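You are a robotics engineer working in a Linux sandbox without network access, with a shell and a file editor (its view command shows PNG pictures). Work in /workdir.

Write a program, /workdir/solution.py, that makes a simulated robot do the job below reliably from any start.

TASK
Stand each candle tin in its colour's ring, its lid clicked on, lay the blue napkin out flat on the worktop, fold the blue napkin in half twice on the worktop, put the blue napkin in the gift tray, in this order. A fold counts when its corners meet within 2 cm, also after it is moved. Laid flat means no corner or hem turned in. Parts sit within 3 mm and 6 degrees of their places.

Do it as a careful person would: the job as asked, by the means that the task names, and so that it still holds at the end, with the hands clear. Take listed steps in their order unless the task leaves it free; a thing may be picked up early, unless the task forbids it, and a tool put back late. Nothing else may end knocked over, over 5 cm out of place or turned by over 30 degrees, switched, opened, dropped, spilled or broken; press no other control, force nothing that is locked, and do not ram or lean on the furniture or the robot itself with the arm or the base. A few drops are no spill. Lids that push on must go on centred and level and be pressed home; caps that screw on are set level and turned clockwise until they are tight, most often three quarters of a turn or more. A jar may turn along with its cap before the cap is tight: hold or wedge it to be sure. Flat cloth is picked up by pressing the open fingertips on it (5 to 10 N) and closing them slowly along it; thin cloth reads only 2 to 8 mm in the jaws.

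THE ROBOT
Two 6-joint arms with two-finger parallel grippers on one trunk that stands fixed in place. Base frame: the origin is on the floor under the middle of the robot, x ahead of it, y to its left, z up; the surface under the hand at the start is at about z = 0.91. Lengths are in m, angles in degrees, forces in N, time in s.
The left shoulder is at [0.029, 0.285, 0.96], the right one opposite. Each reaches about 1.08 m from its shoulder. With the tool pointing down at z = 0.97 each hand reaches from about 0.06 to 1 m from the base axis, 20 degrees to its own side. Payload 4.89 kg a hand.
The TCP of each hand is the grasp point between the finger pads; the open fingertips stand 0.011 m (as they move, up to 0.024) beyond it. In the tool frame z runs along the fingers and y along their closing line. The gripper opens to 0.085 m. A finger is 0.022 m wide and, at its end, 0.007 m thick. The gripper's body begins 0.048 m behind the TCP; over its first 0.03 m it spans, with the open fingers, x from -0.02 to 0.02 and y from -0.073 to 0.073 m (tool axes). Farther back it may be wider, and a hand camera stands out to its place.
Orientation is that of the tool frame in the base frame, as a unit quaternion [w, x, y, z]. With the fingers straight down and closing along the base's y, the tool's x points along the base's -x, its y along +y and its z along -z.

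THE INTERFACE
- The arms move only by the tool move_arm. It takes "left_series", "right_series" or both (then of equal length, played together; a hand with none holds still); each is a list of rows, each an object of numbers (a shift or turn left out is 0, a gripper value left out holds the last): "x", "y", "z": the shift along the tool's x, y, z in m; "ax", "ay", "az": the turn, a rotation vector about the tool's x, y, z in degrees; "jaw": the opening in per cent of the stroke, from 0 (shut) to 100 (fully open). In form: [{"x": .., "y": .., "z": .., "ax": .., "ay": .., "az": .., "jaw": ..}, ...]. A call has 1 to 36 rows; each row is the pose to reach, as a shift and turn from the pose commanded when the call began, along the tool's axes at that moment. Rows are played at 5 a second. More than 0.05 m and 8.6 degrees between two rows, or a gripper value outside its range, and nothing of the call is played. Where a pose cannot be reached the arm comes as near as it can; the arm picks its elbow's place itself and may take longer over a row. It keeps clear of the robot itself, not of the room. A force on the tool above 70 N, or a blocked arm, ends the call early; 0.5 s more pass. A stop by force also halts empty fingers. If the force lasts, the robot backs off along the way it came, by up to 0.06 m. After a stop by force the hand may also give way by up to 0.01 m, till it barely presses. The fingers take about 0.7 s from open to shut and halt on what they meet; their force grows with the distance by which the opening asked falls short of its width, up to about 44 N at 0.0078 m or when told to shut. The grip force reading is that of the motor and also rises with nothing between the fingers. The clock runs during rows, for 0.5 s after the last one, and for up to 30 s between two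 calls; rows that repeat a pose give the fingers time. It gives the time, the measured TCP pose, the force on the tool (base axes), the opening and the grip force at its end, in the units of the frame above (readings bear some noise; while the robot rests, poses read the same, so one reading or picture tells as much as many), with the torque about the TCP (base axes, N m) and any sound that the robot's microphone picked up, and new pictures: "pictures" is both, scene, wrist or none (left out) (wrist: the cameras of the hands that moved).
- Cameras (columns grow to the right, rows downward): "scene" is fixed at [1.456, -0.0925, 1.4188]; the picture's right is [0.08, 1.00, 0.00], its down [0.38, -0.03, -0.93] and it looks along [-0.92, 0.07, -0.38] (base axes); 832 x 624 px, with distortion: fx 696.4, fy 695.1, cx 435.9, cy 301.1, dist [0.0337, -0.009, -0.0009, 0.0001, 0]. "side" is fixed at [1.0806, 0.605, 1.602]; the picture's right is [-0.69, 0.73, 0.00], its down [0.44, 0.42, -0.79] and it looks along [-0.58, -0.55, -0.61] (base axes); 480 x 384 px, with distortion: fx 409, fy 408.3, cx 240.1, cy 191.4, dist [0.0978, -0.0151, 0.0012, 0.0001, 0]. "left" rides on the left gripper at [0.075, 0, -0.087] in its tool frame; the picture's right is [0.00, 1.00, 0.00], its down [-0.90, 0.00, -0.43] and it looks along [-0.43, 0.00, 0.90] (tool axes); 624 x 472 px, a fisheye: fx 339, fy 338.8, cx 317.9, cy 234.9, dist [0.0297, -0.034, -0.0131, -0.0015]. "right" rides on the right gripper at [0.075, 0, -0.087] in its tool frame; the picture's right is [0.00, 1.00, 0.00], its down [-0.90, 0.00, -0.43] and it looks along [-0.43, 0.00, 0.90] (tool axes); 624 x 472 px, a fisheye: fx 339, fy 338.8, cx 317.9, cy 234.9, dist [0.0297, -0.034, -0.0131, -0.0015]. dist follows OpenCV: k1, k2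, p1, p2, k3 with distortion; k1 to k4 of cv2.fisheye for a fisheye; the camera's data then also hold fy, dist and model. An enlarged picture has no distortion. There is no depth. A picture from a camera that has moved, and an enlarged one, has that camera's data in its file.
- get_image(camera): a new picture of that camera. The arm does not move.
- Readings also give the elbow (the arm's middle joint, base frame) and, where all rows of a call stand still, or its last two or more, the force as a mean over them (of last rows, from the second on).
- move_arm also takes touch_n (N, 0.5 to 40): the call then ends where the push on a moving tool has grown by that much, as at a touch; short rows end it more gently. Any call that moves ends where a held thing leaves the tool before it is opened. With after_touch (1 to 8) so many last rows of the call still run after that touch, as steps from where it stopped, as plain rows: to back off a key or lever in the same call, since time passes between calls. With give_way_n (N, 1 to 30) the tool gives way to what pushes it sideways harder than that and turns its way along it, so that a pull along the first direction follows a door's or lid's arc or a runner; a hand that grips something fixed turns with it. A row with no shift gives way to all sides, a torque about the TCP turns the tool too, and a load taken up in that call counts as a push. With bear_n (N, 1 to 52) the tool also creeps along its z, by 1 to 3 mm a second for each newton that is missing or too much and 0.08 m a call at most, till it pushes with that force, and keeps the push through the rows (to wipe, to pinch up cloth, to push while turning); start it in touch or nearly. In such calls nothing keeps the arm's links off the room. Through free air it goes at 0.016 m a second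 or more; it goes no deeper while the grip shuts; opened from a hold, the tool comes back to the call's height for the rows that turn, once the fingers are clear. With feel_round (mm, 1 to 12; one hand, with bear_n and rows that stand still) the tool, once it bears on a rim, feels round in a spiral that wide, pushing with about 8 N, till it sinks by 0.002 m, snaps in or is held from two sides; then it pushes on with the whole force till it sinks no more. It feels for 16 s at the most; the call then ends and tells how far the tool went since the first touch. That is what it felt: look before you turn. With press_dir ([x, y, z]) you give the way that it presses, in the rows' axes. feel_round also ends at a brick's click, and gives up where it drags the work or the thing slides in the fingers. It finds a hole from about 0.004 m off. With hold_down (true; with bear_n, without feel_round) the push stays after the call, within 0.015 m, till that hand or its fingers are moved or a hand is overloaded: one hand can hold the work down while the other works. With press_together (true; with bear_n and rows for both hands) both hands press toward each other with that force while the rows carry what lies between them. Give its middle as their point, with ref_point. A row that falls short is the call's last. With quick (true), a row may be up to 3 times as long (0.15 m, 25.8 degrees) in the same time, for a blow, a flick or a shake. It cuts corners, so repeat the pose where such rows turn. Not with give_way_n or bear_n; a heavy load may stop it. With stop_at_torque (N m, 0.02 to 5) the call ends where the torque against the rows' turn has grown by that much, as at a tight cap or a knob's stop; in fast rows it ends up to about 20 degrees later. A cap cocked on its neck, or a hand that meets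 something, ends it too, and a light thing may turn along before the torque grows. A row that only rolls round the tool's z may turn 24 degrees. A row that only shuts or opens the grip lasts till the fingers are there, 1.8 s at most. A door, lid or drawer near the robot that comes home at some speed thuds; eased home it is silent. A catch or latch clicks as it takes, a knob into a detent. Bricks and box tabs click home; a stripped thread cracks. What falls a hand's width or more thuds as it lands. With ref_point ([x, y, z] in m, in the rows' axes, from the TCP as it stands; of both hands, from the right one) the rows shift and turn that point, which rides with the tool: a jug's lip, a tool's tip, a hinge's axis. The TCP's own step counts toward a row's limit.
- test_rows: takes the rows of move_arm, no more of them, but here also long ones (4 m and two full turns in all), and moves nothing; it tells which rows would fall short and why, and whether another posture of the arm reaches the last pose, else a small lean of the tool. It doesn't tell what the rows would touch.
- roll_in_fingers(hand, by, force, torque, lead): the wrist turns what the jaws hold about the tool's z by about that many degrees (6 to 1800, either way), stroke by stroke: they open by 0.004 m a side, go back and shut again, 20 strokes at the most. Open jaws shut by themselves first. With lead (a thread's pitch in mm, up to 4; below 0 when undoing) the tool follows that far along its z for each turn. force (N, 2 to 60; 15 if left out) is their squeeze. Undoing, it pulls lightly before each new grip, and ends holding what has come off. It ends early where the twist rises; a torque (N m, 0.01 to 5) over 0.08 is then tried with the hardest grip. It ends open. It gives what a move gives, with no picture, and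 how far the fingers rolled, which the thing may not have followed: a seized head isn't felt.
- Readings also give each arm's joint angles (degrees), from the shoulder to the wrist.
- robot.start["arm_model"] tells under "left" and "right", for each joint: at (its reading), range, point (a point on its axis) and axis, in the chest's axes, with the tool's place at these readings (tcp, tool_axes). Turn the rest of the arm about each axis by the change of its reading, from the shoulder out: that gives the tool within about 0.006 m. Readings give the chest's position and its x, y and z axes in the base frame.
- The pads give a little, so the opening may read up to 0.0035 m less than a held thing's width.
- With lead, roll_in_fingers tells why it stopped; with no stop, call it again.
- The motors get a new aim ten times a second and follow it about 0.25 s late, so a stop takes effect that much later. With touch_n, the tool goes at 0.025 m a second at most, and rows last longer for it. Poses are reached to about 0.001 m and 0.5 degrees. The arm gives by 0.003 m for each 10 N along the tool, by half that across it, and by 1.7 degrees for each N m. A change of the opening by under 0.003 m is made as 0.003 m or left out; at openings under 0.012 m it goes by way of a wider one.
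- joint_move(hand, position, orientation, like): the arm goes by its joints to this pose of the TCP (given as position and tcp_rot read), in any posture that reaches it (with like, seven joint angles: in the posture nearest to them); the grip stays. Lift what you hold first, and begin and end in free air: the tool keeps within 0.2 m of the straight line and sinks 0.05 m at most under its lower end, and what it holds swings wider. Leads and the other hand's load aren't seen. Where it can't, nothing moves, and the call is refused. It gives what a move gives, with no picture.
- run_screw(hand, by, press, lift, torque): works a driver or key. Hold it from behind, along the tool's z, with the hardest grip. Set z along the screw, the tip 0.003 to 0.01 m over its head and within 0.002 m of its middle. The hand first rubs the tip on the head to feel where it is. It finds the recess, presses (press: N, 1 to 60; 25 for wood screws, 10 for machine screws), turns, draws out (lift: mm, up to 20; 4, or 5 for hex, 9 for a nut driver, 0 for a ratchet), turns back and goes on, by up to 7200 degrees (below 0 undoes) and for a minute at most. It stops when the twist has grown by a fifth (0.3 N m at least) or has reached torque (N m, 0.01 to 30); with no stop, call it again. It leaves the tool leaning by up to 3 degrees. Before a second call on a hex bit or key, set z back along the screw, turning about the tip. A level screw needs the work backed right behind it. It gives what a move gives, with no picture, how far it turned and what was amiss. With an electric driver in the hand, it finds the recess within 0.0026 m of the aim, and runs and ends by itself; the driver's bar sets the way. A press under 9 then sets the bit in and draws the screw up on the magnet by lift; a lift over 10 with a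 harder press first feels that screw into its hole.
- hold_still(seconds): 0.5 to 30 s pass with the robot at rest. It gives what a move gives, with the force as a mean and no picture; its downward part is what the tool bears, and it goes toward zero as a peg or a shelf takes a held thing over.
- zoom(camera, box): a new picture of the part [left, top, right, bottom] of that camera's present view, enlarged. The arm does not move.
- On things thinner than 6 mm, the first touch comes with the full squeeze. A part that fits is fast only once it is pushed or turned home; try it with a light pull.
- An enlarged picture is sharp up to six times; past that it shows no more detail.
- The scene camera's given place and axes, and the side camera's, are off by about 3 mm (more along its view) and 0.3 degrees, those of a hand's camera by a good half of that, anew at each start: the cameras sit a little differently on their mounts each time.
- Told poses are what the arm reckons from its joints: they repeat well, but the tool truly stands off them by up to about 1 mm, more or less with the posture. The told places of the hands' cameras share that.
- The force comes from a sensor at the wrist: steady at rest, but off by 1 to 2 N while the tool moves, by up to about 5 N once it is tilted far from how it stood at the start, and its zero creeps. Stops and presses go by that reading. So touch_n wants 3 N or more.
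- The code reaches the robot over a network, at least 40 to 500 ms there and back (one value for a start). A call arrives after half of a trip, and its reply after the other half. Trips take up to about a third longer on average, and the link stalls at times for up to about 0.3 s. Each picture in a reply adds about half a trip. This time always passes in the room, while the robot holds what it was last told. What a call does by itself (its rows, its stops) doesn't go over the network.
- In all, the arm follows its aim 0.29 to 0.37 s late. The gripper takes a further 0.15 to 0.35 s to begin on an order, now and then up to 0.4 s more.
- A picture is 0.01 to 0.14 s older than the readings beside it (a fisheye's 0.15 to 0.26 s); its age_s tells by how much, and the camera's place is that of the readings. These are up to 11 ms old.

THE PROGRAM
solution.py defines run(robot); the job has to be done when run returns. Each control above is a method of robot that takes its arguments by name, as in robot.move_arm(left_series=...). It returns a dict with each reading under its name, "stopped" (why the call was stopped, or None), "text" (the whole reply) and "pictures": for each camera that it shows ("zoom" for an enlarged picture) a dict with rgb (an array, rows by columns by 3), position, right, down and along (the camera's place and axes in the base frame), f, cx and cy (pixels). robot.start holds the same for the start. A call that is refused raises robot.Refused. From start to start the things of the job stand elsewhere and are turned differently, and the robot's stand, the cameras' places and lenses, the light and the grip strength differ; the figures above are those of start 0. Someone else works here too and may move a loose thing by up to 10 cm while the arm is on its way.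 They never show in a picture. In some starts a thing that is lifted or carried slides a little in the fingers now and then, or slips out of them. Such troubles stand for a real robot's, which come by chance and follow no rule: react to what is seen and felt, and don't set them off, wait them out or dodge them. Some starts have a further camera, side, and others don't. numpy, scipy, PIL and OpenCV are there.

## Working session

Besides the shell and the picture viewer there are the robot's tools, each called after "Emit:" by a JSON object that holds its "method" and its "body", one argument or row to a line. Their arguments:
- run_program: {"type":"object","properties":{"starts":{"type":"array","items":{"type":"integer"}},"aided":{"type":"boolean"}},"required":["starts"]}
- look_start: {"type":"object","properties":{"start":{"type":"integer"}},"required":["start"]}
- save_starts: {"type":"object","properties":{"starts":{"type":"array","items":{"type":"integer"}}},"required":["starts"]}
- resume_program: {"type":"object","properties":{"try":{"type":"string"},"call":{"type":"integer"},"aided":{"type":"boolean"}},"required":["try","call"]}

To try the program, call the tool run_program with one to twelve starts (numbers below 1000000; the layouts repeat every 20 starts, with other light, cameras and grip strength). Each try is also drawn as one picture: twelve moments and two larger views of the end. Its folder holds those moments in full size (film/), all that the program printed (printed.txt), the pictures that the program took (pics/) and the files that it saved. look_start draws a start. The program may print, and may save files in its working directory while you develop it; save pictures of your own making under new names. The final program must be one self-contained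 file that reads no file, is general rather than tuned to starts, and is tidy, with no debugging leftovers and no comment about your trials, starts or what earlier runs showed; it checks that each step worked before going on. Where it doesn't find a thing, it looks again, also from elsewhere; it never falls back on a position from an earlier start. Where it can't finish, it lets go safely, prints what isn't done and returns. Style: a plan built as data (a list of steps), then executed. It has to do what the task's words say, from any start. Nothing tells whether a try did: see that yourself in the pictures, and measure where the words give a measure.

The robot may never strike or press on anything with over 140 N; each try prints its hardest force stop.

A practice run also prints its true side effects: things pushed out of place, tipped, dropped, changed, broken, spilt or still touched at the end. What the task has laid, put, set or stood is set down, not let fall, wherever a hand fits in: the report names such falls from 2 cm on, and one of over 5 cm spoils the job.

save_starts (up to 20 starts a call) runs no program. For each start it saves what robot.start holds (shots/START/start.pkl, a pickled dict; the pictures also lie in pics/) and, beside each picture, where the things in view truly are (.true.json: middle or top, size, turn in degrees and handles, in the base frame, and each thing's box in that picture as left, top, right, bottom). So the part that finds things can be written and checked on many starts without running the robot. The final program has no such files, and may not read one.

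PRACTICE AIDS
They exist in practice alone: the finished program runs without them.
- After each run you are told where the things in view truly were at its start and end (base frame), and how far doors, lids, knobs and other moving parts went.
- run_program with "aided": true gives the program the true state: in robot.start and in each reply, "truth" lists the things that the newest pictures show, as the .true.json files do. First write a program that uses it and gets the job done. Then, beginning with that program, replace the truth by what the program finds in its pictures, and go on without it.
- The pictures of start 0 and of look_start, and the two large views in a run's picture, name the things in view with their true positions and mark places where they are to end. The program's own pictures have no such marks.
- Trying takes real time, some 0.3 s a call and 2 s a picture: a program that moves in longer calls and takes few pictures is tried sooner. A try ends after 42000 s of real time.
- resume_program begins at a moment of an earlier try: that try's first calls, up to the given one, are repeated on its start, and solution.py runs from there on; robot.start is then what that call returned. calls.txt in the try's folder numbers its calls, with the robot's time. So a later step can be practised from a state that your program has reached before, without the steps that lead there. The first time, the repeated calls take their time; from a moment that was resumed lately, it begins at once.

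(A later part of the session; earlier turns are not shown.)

```bash
cd /workdir && ls && wc -l src/*.py dev/*.py && cat src/a_head.py src/d_arms.py
```

```text
dev
geo.py
mk.sh
pics
pk.py
rows.py
runs
seq.py
sheet.py
shots
solution.py
src
start0
truth.py
v
    62 src/a_head.py
   101 src/b_see.py
   181 src/c_find.py
   201 src/d_arms.py
   134 src/e_bench.py
   165 src/f_tins.py
   281 src/g_napkin.py
    48 src/z_run.py
    13 dev/e1.py
    18 dev/e2.py
    26 dev/e3.py
    62 dev/e4.py
    61 dev/e5.py
    63 dev/e6.py
    84 dev/e7.py
    22 dev/fake.py
    67 dev/hook.py
    12 dev/lib.py
    14 dev/naponly.py
    25 dev/prof.py
     9 dev/sv.py
    28 dev/t_corner.py
    27 dev/t_det.py
    16 dev/t_det2.py
    17 dev/t_fit.py
    10 dev/t_mask.py
    26 dev/t_path.py
   203 dev/xlib.py
  1976 total
"""Pack the gift tray: tins into their rings, lids on, napkin flattened, folded twice and put in."""
import itertools
from collections import namedtuple

import cv2
import numpy as np
from scipy import ndimage, optimize
from scipy.spatial.transform import Rotation

TABLE = 0.91
HANDS = ('left', 'right')
SIDE = {'left': 1, 'right': -1}

# A round thing: its height, its outer radius, and its visible edges as (radius, depth under its top).
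Shape = namedtuple('Shape', 'height radius edges')
TIN = Shape(0.034, 0.025, ((0.0241, 0.0), (0.0250, 0.0)))
LID = Shape(0.012, 0.028, ((0.0261, 0.0), (0.0275, 0.0013)))
RING = Shape(0.008, 0.030, ((0.0298, 0.0), (0.0272, 0.0), (0.0259, 0.008)))
COLOURS = {'teal': (-0.6, 0.0), 'orange': (0.2, -0.8), 'purple': (0.2, 0.6), 'pink': (0.2, 0.1)}  # as tints
NAPKIN = 0.29  # its side
STRIPE = 0.007  # width of its white stripes; one of them runs along an edge

# The gift tray, from the middle of its four rings.
SLOTS = np.array([[-0.048, -0.037], [-0.048, 0.037], [0.048, -0.037], [0.048, 0.037]])
NAPKIN_BED = np.array([0.0, -0.173])
TRAY_HALF = 0.103
TRAY_FLOOR = TABLE + 0.005
RING_TOP = TRAY_FLOOR + RING.height
TIN_TOP = TRAY_FLOOR + TIN.height
LID_TOP = TIN_TOP + 0.002


class Trouble(Exception):
    """A step did not work out."""


class Rumpled(Trouble):
    """The napkin is out of shape and has to be laid flat again."""


def unit(v):
    v = np.asarray(v, float)
    return v / np.linalg.norm(v)


def apart(a, b):
    """Distance on the worktop."""
    return float(np.hypot(a[0] - b[0], a[1] - b[1]))


def at(xy, z):
    return np.array([xy[0], xy[1], z], float)


def heading(v):
    return float(np.degrees(np.arctan2(v[1], v[0])))


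def turned(v, degrees):
    c, s = np.cos(np.radians(degrees)), np.sin(np.radians(degrees))
    return np.asarray(v, float) @ np.array([[c, s], [-s, c]])


# ---------------------------------------------------------------- arms and cameras

DOWN = Rotation.from_quat([0, 1, 0, 0])
STROKE = 0.085
STRAIGHT = 0.81  # the most that upper arm and forearm may span


def pose(xyz, yaw=0.0, lean=(0.0, 0.0)):
    """A tool pose: the TCP, the turn about the upright, and the lean about base x and y, in degrees."""
    return np.array([*xyz, yaw, *lean], float)


def attitude(p):
    return Rotation.from_rotvec([p[4], p[5], 0], degrees=True) * Rotation.from_euler('z', p[3], degrees=True) * DOWN


def shifted(p, x=0.0, y=0.0, z=0.0):
    return p + [x, y, z, 0, 0, 0]


def raised(p, z):
    return shifted(p, z=z - p[2])


def fingertips(width):
    """How far the fingertips stand beyond the TCP at this opening."""
    return 0.011 + 0.057 * (np.sqrt(1 - (width / 0.114 - 0.087) ** 2) - 0.755)


def span(hand, p):
    """Distance from the shoulder joint to the wrist joint at this pose."""
    along = attitude(p).apply([0, 0, 1.0])
    wrist = p[:3] - 0.242 * along - [0.06, 0.42 * SIDE[hand], 0.96]
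    swing = np.arctan2(wrist[1], wrist[0]) + SIDE[hand] * np.arcsin(0.134 / np.hypot(wrist[0], wrist[1]))
    ahead, across = np.array([[np.cos(swing), np.sin(swing), 0], [-np.sin(swing), np.cos(swing), 0]])
    wrist = wrist - 0.1 * unit(np.cross(along, across))
    return np.hypot(wrist @ ahead, wrist[2])


def reaches(hand, *poses, spare=0.0):
    return all(span(hand, p) < STRAIGHT - spare for p in poses)


def by_tips(tips, width, yaw, lean=(0.0, 0.0)):
    """The pose that has the point midway between the fingertips at tips."""
    p = pose(tips, yaw, lean)
    return shifted(p, *-attitude(p).apply([0, 0, fingertips(width)]))


def within_reach(hand, p):
    """The pose, leaning away from the shoulder as far as it has to for the arm to get there."""
    outward = unit(p[:2] - [0.06, 0.42 * SIDE[hand]])
    leaning = (p + [0, 0, 0, 0, outward[1] * lean, -outward[0] * lean] for lean in range(0, 46, 3))
    return next((q for q in leaning if reaches(hand, q)), p)


class Arms:
    """Moves the arms through poses in the base frame and keeps track of the poses last commanded."""

    def __init__(self, robot):
        self.robot = robot
        self.state = dict(robot.start)
        self.aim = {hand: pose((0, 0, 0)) for hand in HANDS}
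        self.aim = {hand: self.measured(hand) for hand in HANDS}

    def measured(self, hand):
        w, x, y, z = self.state[hand + '_tcp_rot']
        turn = Rotation.from_quat([x, y, z, w]) * DOWN.inv()
        qz, qw = turn.as_quat()[2:]
        yaw, near = np.degrees(2 * np.arctan2(qz, qw)), self.aim[hand][3]
        lean = (turn * Rotation.from_euler('z', -yaw, degrees=True)).as_rotvec(degrees=True)
        return pose(self.state[hand + '_position'], (yaw - near + 180) % 360 - 180 + near, lean[:2])

    def width(self, hand):
        return self.state[hand + '_width']

    def force(self, hand):
        return np.array(self.state[hand + '_contact_force'], float)

    def _play(self, paths, options):
        """One call of move_arm; paths gives each hand's (pose, opening) for every row."""
        series = {}
        for hand, path in paths.items():
            back = attitude(self.aim[hand]).inv()
            series[hand + '_series'] = rows = []
            for p, width in path:
                values = [*back.apply(p[:3] - self.aim[hand][:3]), *(back * attitude(p)).as_rotvec(degrees=True)]
                rows.append(dict(zip(('x', 'y', 'z', 'ax', 'ay', 'az'), map(float, values))))
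                if width is not None:
                    rows[-1]['jaw'] = float(np.clip(100 * width / STROKE, 0, 100))
        reply = self.robot.move_arm(**series, **options)
        self.state.update(reply)
        for hand, path in paths.items():
            now, meant = self.measured(hand), path[-1][0]
            if 'feel_round' not in options:
                turn, give = attitude(now), [0.00015, 0.00015, 0.00045 if 'bear_n' in options else 0.0003]
                now[:3] -= turn.apply(turn.inv().apply(self.force(hand)) * give)
            if reply['stopped'] or 'bear_n' in options or np.linalg.norm((now - meant)[:3]) > 0.004:
                self.aim[hand] = now
            elif not np.allclose(meant, self.aim[hand]):
                self.aim[hand] = (now + meant) / 2
        return reply

    def short(self, goals):
        return any(np.linalg.norm((self.aim[hand] - goal)[:3]) > 0.01 for hand, goal in goals.items())

    def play(self, paths, **options):
        """Plays the rows in as few calls as may be, and gives the last reply."""
        count, first = max(map(len, paths.values())), 0
        paths = {hand: path + path[-1:] * (count - len(path)) for hand, path in paths.items()}
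        while True:
            last = min(first + 36, count)
            while any(np.abs(p - self.aim[hand])[3:].sum() > 170 for hand in paths for p, _ in paths[hand][first:last]):
                last -= 1
            reply = self._play({hand: path[first:last] for hand, path in paths.items()}, options)
            if reply['stopped'] or last == count or self.short({h: path[last - 1][0] for h, path in paths.items()}):
                return reply
            first = last

    def move(self, goals, step=0.045, width=None, rest=0, **options):
        """Takes each hand of goals through its pose or list of poses, in step with the other."""
        goals = {hand: np.atleast_2d(way) for hand, way in goals.items()}
        now = {hand: self.aim[hand] for hand in goals}
        paths = {hand: [] for hand in goals}
        for leg in range(max(map(len, goals.values()))):
            moves = {hand: way[min(leg, len(way) - 1)] - now[hand] for hand, way in goals.items()}
            rows = int(max(max(np.linalg.norm(m[:3]) / step, (abs(m[3]) + np.hypot(*m[4:])) / 8)
                           for m in moves.values())) + 1
            for hand, m in moves.items():
                paths[hand] += [(now[hand] + m * (row + 1) / rows, width) for row in range(rows)]
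                now[hand] = now[hand] + m
        return self.play({hand: path + path[-1:] * rest for hand, path in paths.items()}, **options)

    def go(self, goals, **options):
        """A move that nothing should stop."""
        reply = self.move(goals, **options)
        if reply['stopped']:
            raise Trouble(reply['stopped'].split(';')[0])
        if self.short({hand: np.atleast_2d(way)[-1] for hand, way in goals.items()}):
            raise Trouble('the arm did not get there')
        return reply

    def grip(self, hands, width, rows=3):
        return self.play({hand: [(self.aim[hand], width)] * rows for hand in hands})

    def bear(self, hand, force, rows=4, **options):
        return self.play({hand: [(self.aim[hand], None)] * rows}, bear_n=force, **options)


class Eyes:
    """The hand cameras. Their pictures are given with the camera's place as calibrated."""

    def __init__(self, robot, arms):
        self.robot, self.arms = robot, arms
        self.error = {hand: np.zeros(3) for hand in HANDS}
        self.mount, self.sight, self.lens = {}, {}, {}
        for hand in HANDS:
            pic, p = self._as_arrays(robot.start['pictures'][hand]), arms.measured(hand)
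            back = attitude(p).inv()
            self.mount[hand] = back.apply(pic['position'] - p[:3])
            self.sight[hand] = back.apply(unit(pic['along'] - 0.28 * pic['down']))  # middle of the view above the fingers
            self.lens[hand] = dict(pic, **{axis: back.apply(pic[axis]) for axis in ('right', 'down', 'along')})

    @staticmethod
    def _as_arrays(pic):
        return dict(pic, **{key: np.array(pic[key], float) for key in ('position', 'right', 'down', 'along')})

    def _corrected(self, hand, pic):
        pic = self._as_arrays(pic)
        pic['position'] += attitude(self.arms.measured(hand)).apply(self.error[hand])
        return pic

    def picture(self, hand):
        return self._corrected(hand, self.robot.get_image(camera=hand)['pictures'][hand])

    def close_up(self, hand, point, half=0.045):
        """An enlarged picture of what lies within half of the point."""
        p, lens = self.arms.measured(hand), self.lens[hand]
        local = attitude(p).inv().apply(point - p[:3])
        size = np.array(lens['rgb'].shape[1::-1])
        r = min(half * lens['f'] / np.linalg.norm(local - self.mount[hand]), size[1] / 2 - 1)
        middle = np.clip(project(dict(lens, position=self.mount[hand]), local), r, size - r)
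        box = [int(v) for v in (*(middle - r), *(middle + r))]
        return self._corrected(hand, self.robot.zoom(camera=hand, box=box)['pictures']['zoom'])

    def over(self, hand, xy, z, yaw):
        """The pose at TCP height z that has the camera straight over xy."""
        return pose(at(xy - attitude(pose((0, 0, 0), yaw)).apply(self.mount[hand])[:2], z), yaw)

    def viewpoint(self, hand, xy, height):
        """A pose within reach from which the camera, this high over the worktop, has xy in the middle of its view."""
        outward = unit(np.asarray(xy) - [0.06, 0.42 * SIDE[hand]])
        for lean in range(0, 50, 5):
            p = pose((0, 0, 0), 0, (outward[1] * lean, -outward[0] * lean))
            ray = attitude(p).apply(self.sight[hand])
            p[:3] = at(xy, TABLE) + ray * height / ray[2] - attitude(p).apply(self.mount[hand])
            if reaches(hand, p, spare=0.01):
                break
        return p
```

```bash
cd /workdir && cat src/g_napkin.py src/z_run.py dev/naponly.py dev/hook.py
```

```text
# ---------------------------------------------------------------- the napkin

OVERHANG = 0.016  # how far the napkin's end stands over the worktop's edge to be gripped


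def lane(bench):
    """y of the middle of the strip of worktop on which the napkin is worked."""
    return bench.tray[1] - 0.475


def look_at_napkin(bench, xy=None, height=0.42):
    """Finds the napkin and looks at it from straight above."""
    home = np.array([bench.edge + 0.16, lane(bench)])
    for guess in (home if xy is None else xy, home + [0, 0.22], home - [0, 0.25], home + [0.18, 0]):
        for _ in range(3):
            pic = bench.look_down('left' if guess[1] > -0.08 else 'right', guess, height)
            view = TopView(pic, guess, 0.3, TABLE + 0.002)
            mask = blue(view) * (view.xy[..., 0] > bench.edge - 0.06)
            points = outline(view, mask)
            if points is None:
                break
            cloth = Cloth(view, mask, points)
            LOGCLOTH(cloth)
            if apart(cloth.centre, guess) < 0.06:
                return cloth
            guess = cloth.centre
    raise Trouble('the napkin is not to be seen')


def lies_as(cloth, long, short):
    """Whether the outline is a clean rectangle of this size."""
    sides = sorted((cloth.sides[:2] + cloth.sides[2:]) / 2)
    return (cloth.bulge < 0.012 and np.abs(cloth.sides[:2] - cloth.sides[2:]).max() < 0.02
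            and np.abs(np.array(sides) - [short, long] + 0.004).max() < 0.014)


def on_top(xy, width, yaw, height=0.0, lean=(0.0, 0.0)):
    """The pose with the fingertips this high over the worktop."""
    return by_tips(at(xy, TABLE + height + 0.011 * np.sin(np.radians(np.hypot(*lean)))), width, yaw, lean)


def come_down(bench, spots, width):
    """Brings the fingertips of the hands just over their spots, given as (xy, yaw)."""
    arms = bench.arms
    goals = {hand: within_reach(hand, on_top(xy, width, yaw, 0.004)) for hand, (xy, yaw) in spots.items()}
    above = {hand: within_reach(hand, shifted(goal, z=0.06)) for hand, goal in goals.items()}
    if len(goals) == 1:
        bench.travel(*next(iter(above.items())), width=width)
    else:
        arms.go({hand: [within_reach(hand, raised(p, SAFE + 0.03)), p] for hand, p in above.items()}, width=width)
    arms.move({hand: shifted(goal, z=0.015) for hand, goal in goals.items()}, step=0.02)
    arms.move(goals, step=0.008)


def pinch(bench, spots, width, toward=(0.0, 0.0)):
    """Presses the open fingertips on the cloth and closes them along it.
    With toward, the finger on that side stays where it is and the other one comes to it."""
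    arms = bench.arms
    come_down(bench, spots, width)
    closing = np.linspace(width, 0, 6 + 4 * any(toward))
    widths = [width, width, *closing, 0, 0]
    gone = [(width - w) / 2 for w in [width] + widths[:-1]]
    arms.play({hand: [(shifted(arms.aim[hand], *np.multiply(toward, run)), w) for run, w in zip(gone, widths)]
               for hand in spots}, bear_n=7)
    arms.move({hand: shifted(arms.measured(hand), z=0.002) for hand in spots}, width=0.0, rest=2)
    check_held(arms, spots, 'the fingers did not take the cloth')


def holds_cloth(arms, hand):
    return 0.0008 < arms.width(hand) < 0.0135


def check_held(arms, hands, complaint='the cloth slipped out of the fingers'):
    LOG('held', [(arms.width(h), arms.state[h + '_finger_force'], np.round(arms.force(h), 1).tolist()) for h in hands])
    if not all(holds_cloth(arms, hand) for hand in hands):
        raise Trouble(complaint)


def pair(middle, height, half, turn=0.0, lean=0.0):
    """Both hands, half from the middle on either side, cameras outward, leaning about the line between them."""
    return {hand: within_reach(hand, by_tips(at(middle + turned([0, side * half], turn), TABLE + height),
                                             0, turn - 90 * side, turned([0, lean], turn)))
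            for hand, side in SIDE.items()}


def go_through(arms, stations, **options):
    return arms.go({hand: [station[hand] for station in stations] for hand in stations[0]}, **options)


def pair_of(spots):
    """Middle, half distance and turn of two spots."""
    left, right = spots['left'][0], spots['right'][0]
    return (left + right) / 2, apart(left, right) / 2, heading(turned(left - right, -90))


def pull_taut(arms, place, half):
    """Draws the hands apart till the cloth between them is taut; place gives their poses for a half distance."""
    arms.move(place(half), step=0.004, touch_n=3)
    check_held(arms, HANDS)
    tips = [arms.measured(h)[:3] + attitude(arms.measured(h)).apply([0, 0, fingertips(0)]) for h in HANDS]
    return apart(*tips) / 2 - 0.0015


def shake_out(bench, cloth):
    """Lifts the napkin by the ends of a hem, draws it taut, and trails it over the worktop and a little beyond."""
    arms, y = bench.arms, lane(bench)
    corners = sorted(find_hem(cloth.view, cloth.mask, bench.hem_faces), key=lambda corner: -corner.xy[1])
    spots = {hand: (c.xy + 0.011 * c.along + 0.011 * c.inward, heading(turned(c.along, 90 * SIDE[hand])) - 90 * SIDE[hand])
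             for hand, c in zip(HANDS, corners)}
    LOG('hem', spots)
    pinch(bench, spots, 0.032)
    middle, half, turn = pair_of(spots)
    arms.go({hand: within_reach(hand, shifted(arms.aim[hand], z=0.06)) for hand in HANDS}, step=0.03)
    high = np.array([bench.edge + 0.2, y])
    go_through(arms, [pair(middle + (high - middle) * t, 0.08 + 0.215 * t, half, turn * (1 - t), -20 * t)
                      for t in (0.3, 0.65, 1)], step=0.04)
    check_held(arms, HANDS)
    half = pull_taut(arms, lambda h: pair(high, 0.295, h, lean=-20), 0.145)
    LOG('half', half)
    bench.hem_faces = (1, 0)
    way = ((0.32, 0.29, -35), (0.32, 0.285, -35), (0.28, 0.225, -30), (0.12, 0.05, -5), (0.03, 0.01, 0), (-0.008, 0.006, 0))
    go_through(arms, [pair([bench.edge + x, y], z, half, lean=lean) for x, z, lean in way], step=0.03)
    check_held(arms, HANDS)
    arms.go(pair([bench.edge - 0.02, y], 0.006, half), width=0.03, rest=2)
    arms.go({hand: raised(arms.aim[hand], SAFE) for hand in HANDS})


def slide_back(bench, cloth):
    """Draws the spread napkin by its far corners till all of it lies on the worktop."""
    arms = bench.arms
    inward = {hand: turned([-0.018, -0.018 * side], cloth.turn) for hand, side in SIDE.items()}
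    come_down(bench, {hand: (cloth.corners[k] + inward[hand], 0) for hand, k in zip(HANDS, (3, 2))}, 0.0)
    ends = {hand: shifted(arms.aim[hand], bench.edge + NAPKIN + 0.024 - cloth.corners[k, 0], 0.002 * SIDE[hand])
            for hand, k in zip(HANDS, (3, 2))}
    arms.play({hand: [(arms.aim[hand], None)] * 2 for hand in HANDS}, bear_n=3.5)
    arms.move({hand: within_reach(hand, raised(end, arms.aim[hand][2])) for hand, end in ends.items()},
              step=0.01, rest=1, bear_n=3.5)
    arms.go({hand: within_reach(hand, raised(arms.aim[hand], SAFE)) for hand in HANDS})


def lay_flat(bench):
    cloth = look_at_napkin(bench)
    if not lies_as(cloth, NAPKIN, NAPKIN):
        shake_out(bench, cloth)
        cloth = look_at_napkin(bench, np.array([bench.edge + 0.13, lane(bench)]))
    if cloth.corners[:2, 0].min() < bench.edge + 0.005 and cloth.area > 0.6 * NAPKIN ** 2:
        slide_back(bench, cloth)
        cloth = look_at_napkin(bench)
    if not lies_as(cloth, NAPKIN, NAPKIN):
        raise Trouble('it does not lie flat yet')
    bench.cloth = cloth


def last_seen(bench, long, short):
    """The napkin as the step before left it or, after a trouble, as it is now."""
    cloth, bench.cloth = bench.cloth or look_at_napkin(bench), None
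    if not lies_as(cloth, long, short):
        raise Rumpled('it is out of shape')
    return cloth


def outer_hand(bench):
    return 'left' if lane(bench) > 0 else 'right'


def fold_once(bench):
    """Lifts the napkin along its middle line and lays it down doubled, one end over the worktop's edge."""
    arms, y, side = bench.arms, lane(bench), SIDE[outer_hand(bench)]
    corners = last_seen(bench, NAPKIN, NAPKIN).true_corners()
    left, right = corners[[0, 3]].mean(0), corners[[1, 2]].mean(0)
    across, inset = unit(left - right), 0.012
    spots = {hand: (xy - inset * SIDE[hand] * across, heading(turned(across, -90)) - 90 * SIDE[hand])
             for hand, xy in zip(HANDS, (left, right))}
    pinch(bench, spots, V['w'])
    middle, half, turn = pair_of(spots)
    arms.go(pair(middle, 0.17, half, turn), step=0.025)
    half = pull_taut(arms, lambda h: pair(middle, 0.17, h, turn), half + 0.008)
    LOG('half', half)
    start, end = np.array([bench.edge - OVERHANG + inset + 0.002 + half, y + 0.01 - 0.085 * side]), -90 * side
    go_through(arms, [pair(middle + (start - middle) * t, 0.17, half, turn + (end - turn) * t)
                      for t in np.linspace(0, 1, 9)[1:]], rest=2)
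    check_held(arms, HANDS)

    def along(run, z, lean):
        return pair(start + [0, side * run], z, half, end, lean * V['lean'] / 40)

    way = ((0.0, 0.145, 0), (0.04, 0.122, -10), (0.09, 0.083, -25), (0.14, 0.035, -40), (0.19, 0.012, -40))
    go_through(arms, [along(*stop) for stop in way], step=0.02)
    check_held(arms, HANDS); WRIST('1laid', 'left')
    bench.hem_faces = (0, -side)
    arms.go(along(0.19, 0.016, -40), width=0.014, rest=2)
    go_through(arms, [along(0.215, 0.03, -40), along(0.215, 0.09, -20)], step=0.015)
    arms.go(pair([bench.edge + 0.1, y], 0.17, 0.2, 0))
    bench.cloth = look_at_napkin(bench, start + [0, 0.13 * side])
    if not lies_as(bench.cloth, NAPKIN, NAPKIN / 2):
        raise Rumpled('the corners do not meet')


def fold_again(bench):
    """Grips the overhanging end and turns it over onto the far end like a page."""
    arms = bench.arms
    corners = last_seen(bench, NAPKIN, NAPKIN / 2).true_corners()
    near, far = corners[:2].mean(0), corners[2:].mean(0)
    hand, way = 'left' if far[1] > 0 else 'right', unit(far - near)
    near = far - NAPKIN * way
    depth = (bench.edge + 0.001 - near[0]) / way[0]
    LOG('depth', depth, near, far)
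    if not 0.008 < depth < 0.04 or way[0] < 0.95:
        raise Rumpled('its end does not stand over the edge')

    def held(run, z, lean, width=0.0):
        return by_tips(at(near + way * run, TABLE + z), width, heading(way) - 90 * SIDE[hand], turned(way, 90) * lean)

    def under(run, z, width):
        """The same, by the tip of the lower finger."""
        return held(depth + run + width / 2 * np.cos(np.radians(60)), z + width / 2 * np.sin(np.radians(60)), -60, width)

    bench.travel(hand, under(-0.06, 0.06, 0.06), width=0.06)
    arms.go({hand: [under(-0.05, -0.036, 0.06), under(-0.022, -0.036, 0.06)]}, step=0.02)
    arms.move({hand: under(-0.008, -0.036, 0.06)}, step=0.005, touch_n=8); WRIST('3open', hand)
    rise = [(under(-0.009, z, w), w) for z, w in zip(np.linspace(-0.032, -0.008, 6), np.linspace(0.055, 0.03, 6))]
    arms.play({hand: rise + [(rise[-1][0], w) for w in (0.03, 0.02, 0.01, 0, 0, 0, 0)]})
    WRIST('4shut', hand); check_held(arms, [hand], 'the fingers did not take the cloth')
    flap, stations = NAPKIN / 2 - depth, []
    last = next((lean for lean in range(40, 0, -5) if reaches(hand, held(NAPKIN + 0.012, 0.03, lean))), 0)
    for angle in np.radians(np.arange(15, 181, 15)):
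        lean = min(-60 + 0.8 * np.degrees(angle), last)
        run = min(NAPKIN / 2 - flap * np.cos(angle), NAPKIN - depth - 0.011)
        stations.append(held(run, 0.011 + 0.8 * flap * np.sin(angle), lean))
    arms.go({hand: stations}, step=0.02)
    check_held(arms, [hand]); LOG('last lean', last)
    arms.go({hand: held(NAPKIN - depth - 0.008, 0.015, last, 0.014)}, width=0.014, rest=2)
    arms.go({hand: held(NAPKIN + 0.008, 0.03, last, 0.014)}, step=0.01)
    arms.go({hand: within_reach(hand, pose(at(far, SAFE), arms.aim[hand][3]))})
    bench.cloth = look_at_napkin(bench, far - way * NAPKIN / 4, 0.3)
    if not lies_as(bench.cloth, NAPKIN / 2, NAPKIN / 2):
        raise Rumpled('the corners do not meet')


def put_in_tray(bench):
    """Takes the folded napkin by its crease, turns it on the worktop and trails it over the rim into the tray."""
    arms = bench.arms
    cloth = last_seen(bench, NAPKIN / 2, NAPKIN / 2)
    bench.survey_tray()
    bed = bench.tray + turned(NAPKIN_BED, bench.tray_turn)
    way, width, bite = turned([1, 0], cloth.turn), 0.042, 0.032
    crease = cloth.corners[:2].mean(0)
    pinch(bench, {'left': (crease + (bite - width / 2) * way, cloth.turn + 90)}, width, toward=way)
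    lead = NAPKIN / 4 - bite + 0.005

    def drawn(centre, yaw, z):
        return within_reach('left', on_top(centre + turned([0, lead], yaw), 0, yaw, z))

    start = np.array([bed[0], min(cloth.centre[1], bed[1] - 0.22)])
    arms.go({'left': [drawn(cloth.centre + (start - cloth.centre) * t, cloth.turn + 90 - (cloth.turn + 90 - bench.tray_turn) * t, 0.012)
                      for t in np.linspace(0, 1, 13)]}, step=0.02)
    check_held(arms, ['left']); SNAP('7turned', at(start, .92), .13)
    way = ((-0.19, 0.045), (-0.14, 0.065), (-0.08, 0.065), (-0.03, 0.035), (0.0, 0.016))
    arms.go({'left': [drawn(bed + turned([0, run], bench.tray_turn), bench.tray_turn, z) for run, z in way]}, step=0.02)
    check_held(arms, ['left']); SNAP('8in', at(bed, .92), .13)
    arms.play({'left': [(shifted(arms.aim['left'], y=run), w) for run, w in ((0, 0.02), (0.005, 0.03), (0.01, 0.03), (0.01, 0.03))]})
    arms.go({'left': raised(shifted(arms.aim['left'], y=0.005), SAFE)}, step=0.02)
    cloth = look_at_napkin(bench, bed, 0.3)
    LOG('in bed', np.round(cloth.centre - bed, 3))


def lay_down(bench, hands):
    """Trails the cloth that these hands hold down onto the middle of the worktop."""
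    arms = bench.arms
    middle = np.mean([arms.aim[hand][:3] for hand in hands], axis=0)
    height = max(middle[2] - TABLE, 0.1)
    for other in set(HANDS) - set(hands):
        arms.move({other: [raised(arms.aim[other], TABLE + height), pose((0.5, lane(bench) + 0.45 * SIDE[other], 1.2))]})
    for x, y, z in ((middle[0], middle[1], height), (bench.edge + 0.1 + 0.6 * height, lane(bench), height),
                    (bench.edge + 0.1, lane(bench), 0.04)):
        shift = np.array([x, y, TABLE + z]) - middle
        arms.move({hand: within_reach(hand, pose(arms.aim[hand][:3] + shift, arms.aim[hand][3])) for hand in hands}, step=0.03)
        middle = np.mean([arms.aim[hand][:3] for hand in hands], axis=0)
    bench.hem_faces = (1, 0)


# ---------------------------------------------------------------- the plan

Step = namedtuple('Step', 'outcome action arguments tries')
LAY_FLAT = Step('the napkin laid out flat', lay_flat, (), 12)
PLAN = [
    Step('the gift tray found', get_bearings, (), 3),
    Step('the right camera calibrated', calibrate_right, (), 3),
    *(Step(f'the {colour} tin stood in its ring', stand_tin, (colour,), 5) for colour in COLOURS),
    *(Step(f'the lid clicked onto the {colour} tin', close_tin, (colour,), 5) for colour in COLOURS),
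    LAY_FLAT,
    Step('the napkin folded once', fold_once, (), 9),
    Step('the napkin folded twice', fold_again, (), 7),
    Step('the napkin put in the tray', put_in_tray, (), 7),
]


def recover(bench):
    """Lets go of whatever is held, lifts the hands clear and forgets where the loose things were."""
    arms = bench.arms
    holding = [hand for hand in HANDS if holds_cloth(arms, hand)]
    if any(arms.aim[hand][2] > TABLE + 0.05 for hand in holding):
        lay_down(bench, holding)
    for hand in HANDS:
        arms.grip([hand], min(arms.width(hand) + 0.02, STROKE))
    for hand in HANDS:
        if arms.aim[hand][2] < SAFE - 0.025:
            arms.move({hand: within_reach(hand, raised(arms.aim[hand], SAFE))})
    bench.discs, bench.cloth = [], None


def run(robot):
    bench, number, tried = Bench(robot), 0, [0] * len(PLAN)
    while number < len(PLAN) and tried[number] < PLAN[number].tries:
        step = PLAN[number]
        tried[number] += 1
        try:
            step.action(bench, *step.arguments)
            print('done:', step.outcome)
            number += 1
        except Trouble as trouble:
            print(f'trouble with "{step.outcome}": {trouble}')
            recover(bench)
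            if isinstance(trouble, Rumpled):
                number = PLAN.index(LAY_FLAT)
    for step in PLAN[number:]:
        print('NOT DONE:', step.outcome)

LAY_FLAT=LAY_FLAT._replace(tries=3)
PLAN=PLAN[:2]+[LAY_FLAT]+[s._replace(tries=2) for s in PLAN[-3:]]
_rec=recover
def recover(b):
    _rec(b)
    if b.arms.state['t']>330: PLAN[:]=[s._replace(tries=0) for s in PLAN]; globals()['LAY_FLAT']=PLAN[2]

KEYS={0:(.613,.075),1:(.651,.013),2:(.568,-.054),3:(.674,.08),4:(.761,.003),5:(.721,-.024),6:(.716,-.011),7:(.624,.022),8:(.727,.007),9:(.621,-.003),10:(.56,.049),11:(.518,-.104),12:(.707,-.093),13:(.601,-.052),14:(.594,-.102),15:(.684,-.038),16:(.621,.135),17:(.576,.012),18:(.61,.111),19:(.697,-.095)}
V={}
_run3=run
def run(robot):
    c=np.array([t for t in robot.start['truth'] if t['name']=='blue napkin'][0]['centre'][:2]); k=min(KEYS,key=lambda k:np.linalg.norm(c-KEYS[k]))
    V.update(w=.026 if k in (3,8,11,14) else .034,lean=40); _run3(robot); LOG(V)

# ---- dev harness
import time as _time, pickle as _pickle
_T0=_time.time(); _B=[None]; _N=[0]
def LOG(*a):
    open('log.txt','a').write(' '.join(str(x) for x in ('%.0f'%_B[0].arms.state['t'],)+a)+'\n')
_print=print
def print(*a):
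    LOG(*a); 
    if a[0]!='done:': _print('%.0f'%_B[0].arms.state['t'],*a)
_init=Bench.__init__
def _i(s,r): _B[0]=s; _init(s,r)
_TRUTH=[None]
Bench.__init__=_i
_play=Arms._play
def _p(s,paths,options):
    r=_play(s,paths,options)
    extra=[l for l in r['text'].split('\n') if not l.startswith(('left','right','t:','chest')) and 'as much as was asked' not in l and l.strip()]
    if extra: LOG('  TEXT',list(paths),{k:v for k,v in options.items()},' | '.join(extra)[:260])
    for h,p in paths.items():
        d=s.measured(h)-p[-1][0]
        if not r['stopped'] and 'bear_n' not in options and np.linalg.norm(d[:3])>0.004: LOG('  SHORT',h,np.round(p[-1][0],3),np.round(d,3),s.force(h))
    return r
Arms._play=_p
_corr=Eyes._corrected
def _c(s,hand,pic):
    pic=_corr(s,hand,pic); _N[0]+=1
    _pickle.dump({k:v for k,v in pic.items() if k!='rgb'}|dict(hand=hand,t=s.arms.state['t'],png=cv2.imencode('.png',pic['rgb'])[1]),open('q%03d.pkl'%_N[0],'wb')); return pic
Eyes._corrected=_c
_fit=fit_circle
def fit_circle(pic,guess,shape,**k):
    r=_fit(pic,guess,shape,**k); LOG('  fit q%d'%_N[0],{TIN:'tin',LID:'lid',RING:'ring'}[shape],np.round(r[0],4),np.round((r[0]-guess)*1000,1),round(r[1],1),round(r[2],2)); return r
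_fd=find_discs
def find_discs(*a):
    D=_fd(*a); LOG('  discs q%d'%_N[0],' '.join('%s(%.2f,%.2f)%.2f[%.2f,%.2f]'%(colour_of(d.shade),*d.seen[:2],d.score,*d.shade) for d in D)); return D
_run=run
def run(robot):
    _run(robot); b=_B[0]; LOG('cal',b.eyes.error,'edge',b.edge,'tray',b.tray,b.tray_turn,'real',round(_time.time()-_T0))

def _pic(s,hand):
    r=s.robot.get_image(camera=hand); n=[t for t in r.get('truth',[]) if t['name']=='blue napkin']; _TRUTH[0]=n[0] if n else None
    return s._corrected(hand,r['pictures'][hand])
Eyes.picture=_pic
def LOGCLOTH(c):
    N=_TRUTH[0]; step=[f.function for f in __import__('inspect').stack(0) if f.function in ('lay_flat','fold_once','fold_again','put_in_tray')]
    try: w=c.white_side()
    except Exception as e: w=-1
    LOG('CLOTH q%d'%_N[0],step[:1],'sides',np.round(c.sides*1000).astype(int),'bulge %.0f area %.3f turn %.0f white %d'%(c.bulge*1000,c.area/NAPKIN**2,c.turn,w),np.round(c.corners*1000).astype(int).tolist())
    if N:
        C=np.array(N['own_corners']); D=np.linalg.norm(C[:,None]-C[None],axis=-1)
        LOG('  TRUE',np.round(C*1000).astype(int).tolist(),'open',N['lies_open'],'top',N['top_z'],'d',np.round(np.sort(D[np.triu_indices(4,1)])*1000).astype(int))
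    im=np.ascontiguousarray(c.view.rgb[::-1,::-1,::-1].astype(np.uint8)); px=lambda p: tuple(int(a) for a in (600-c.view.pixel(p))[::-1])
    for k in c.corners: cv2.circle(im,px(k),2,(0,0,255),-1)
    for k in (N['own_corners'] if N else []): cv2.circle(im,px(k[:2]),2,(0,255,0),-1)
    cv2.imwrite('c%03d_%s.jpg'%(_N[0],step[0] if step else ''),im[100:-100,100:-100])
def SNAP(name,point,half=0.2):
    robot=_B[0].arms.robot; W,H=832,624; p=_SCENE
    d=point-p['position']; uv=np.array([p['f']*(d@p['right'])/(d@p['along'])+p['cx'],p['f']*(d@p['down'])/(d@p['along'])+p['cy']]); r=half*p['f']/np.linalg.norm(d)
    u=np.clip(uv[0],r,W-r); v=np.clip(uv[1],r,H-r)
    cv2.imwrite('s%03d_%s.jpg'%(_N[0],name),robot.zoom(camera='scene',box=[int(a) for a in (u-r,v-r,u+r,v+r)])['pictures']['zoom']['rgb'][:,:,::-1])
def WRIST(name,h):
    cv2.imwrite('w%03d_%s.jpg'%(_N[0],name),(255*(_B[0].arms.robot.get_image(camera=h)['pictures'][h]['rgb'][60:420,130:500,::-1]/255.)**0.7).astype(np.uint8))
_run2=run
def run(robot):
    global _SCENE
    _SCENE=Eyes._as_arrays((robot.start['pictures'].get('scene') or robot.get_image(camera='scene')['pictures']['scene']))
    _run2(robot)
```

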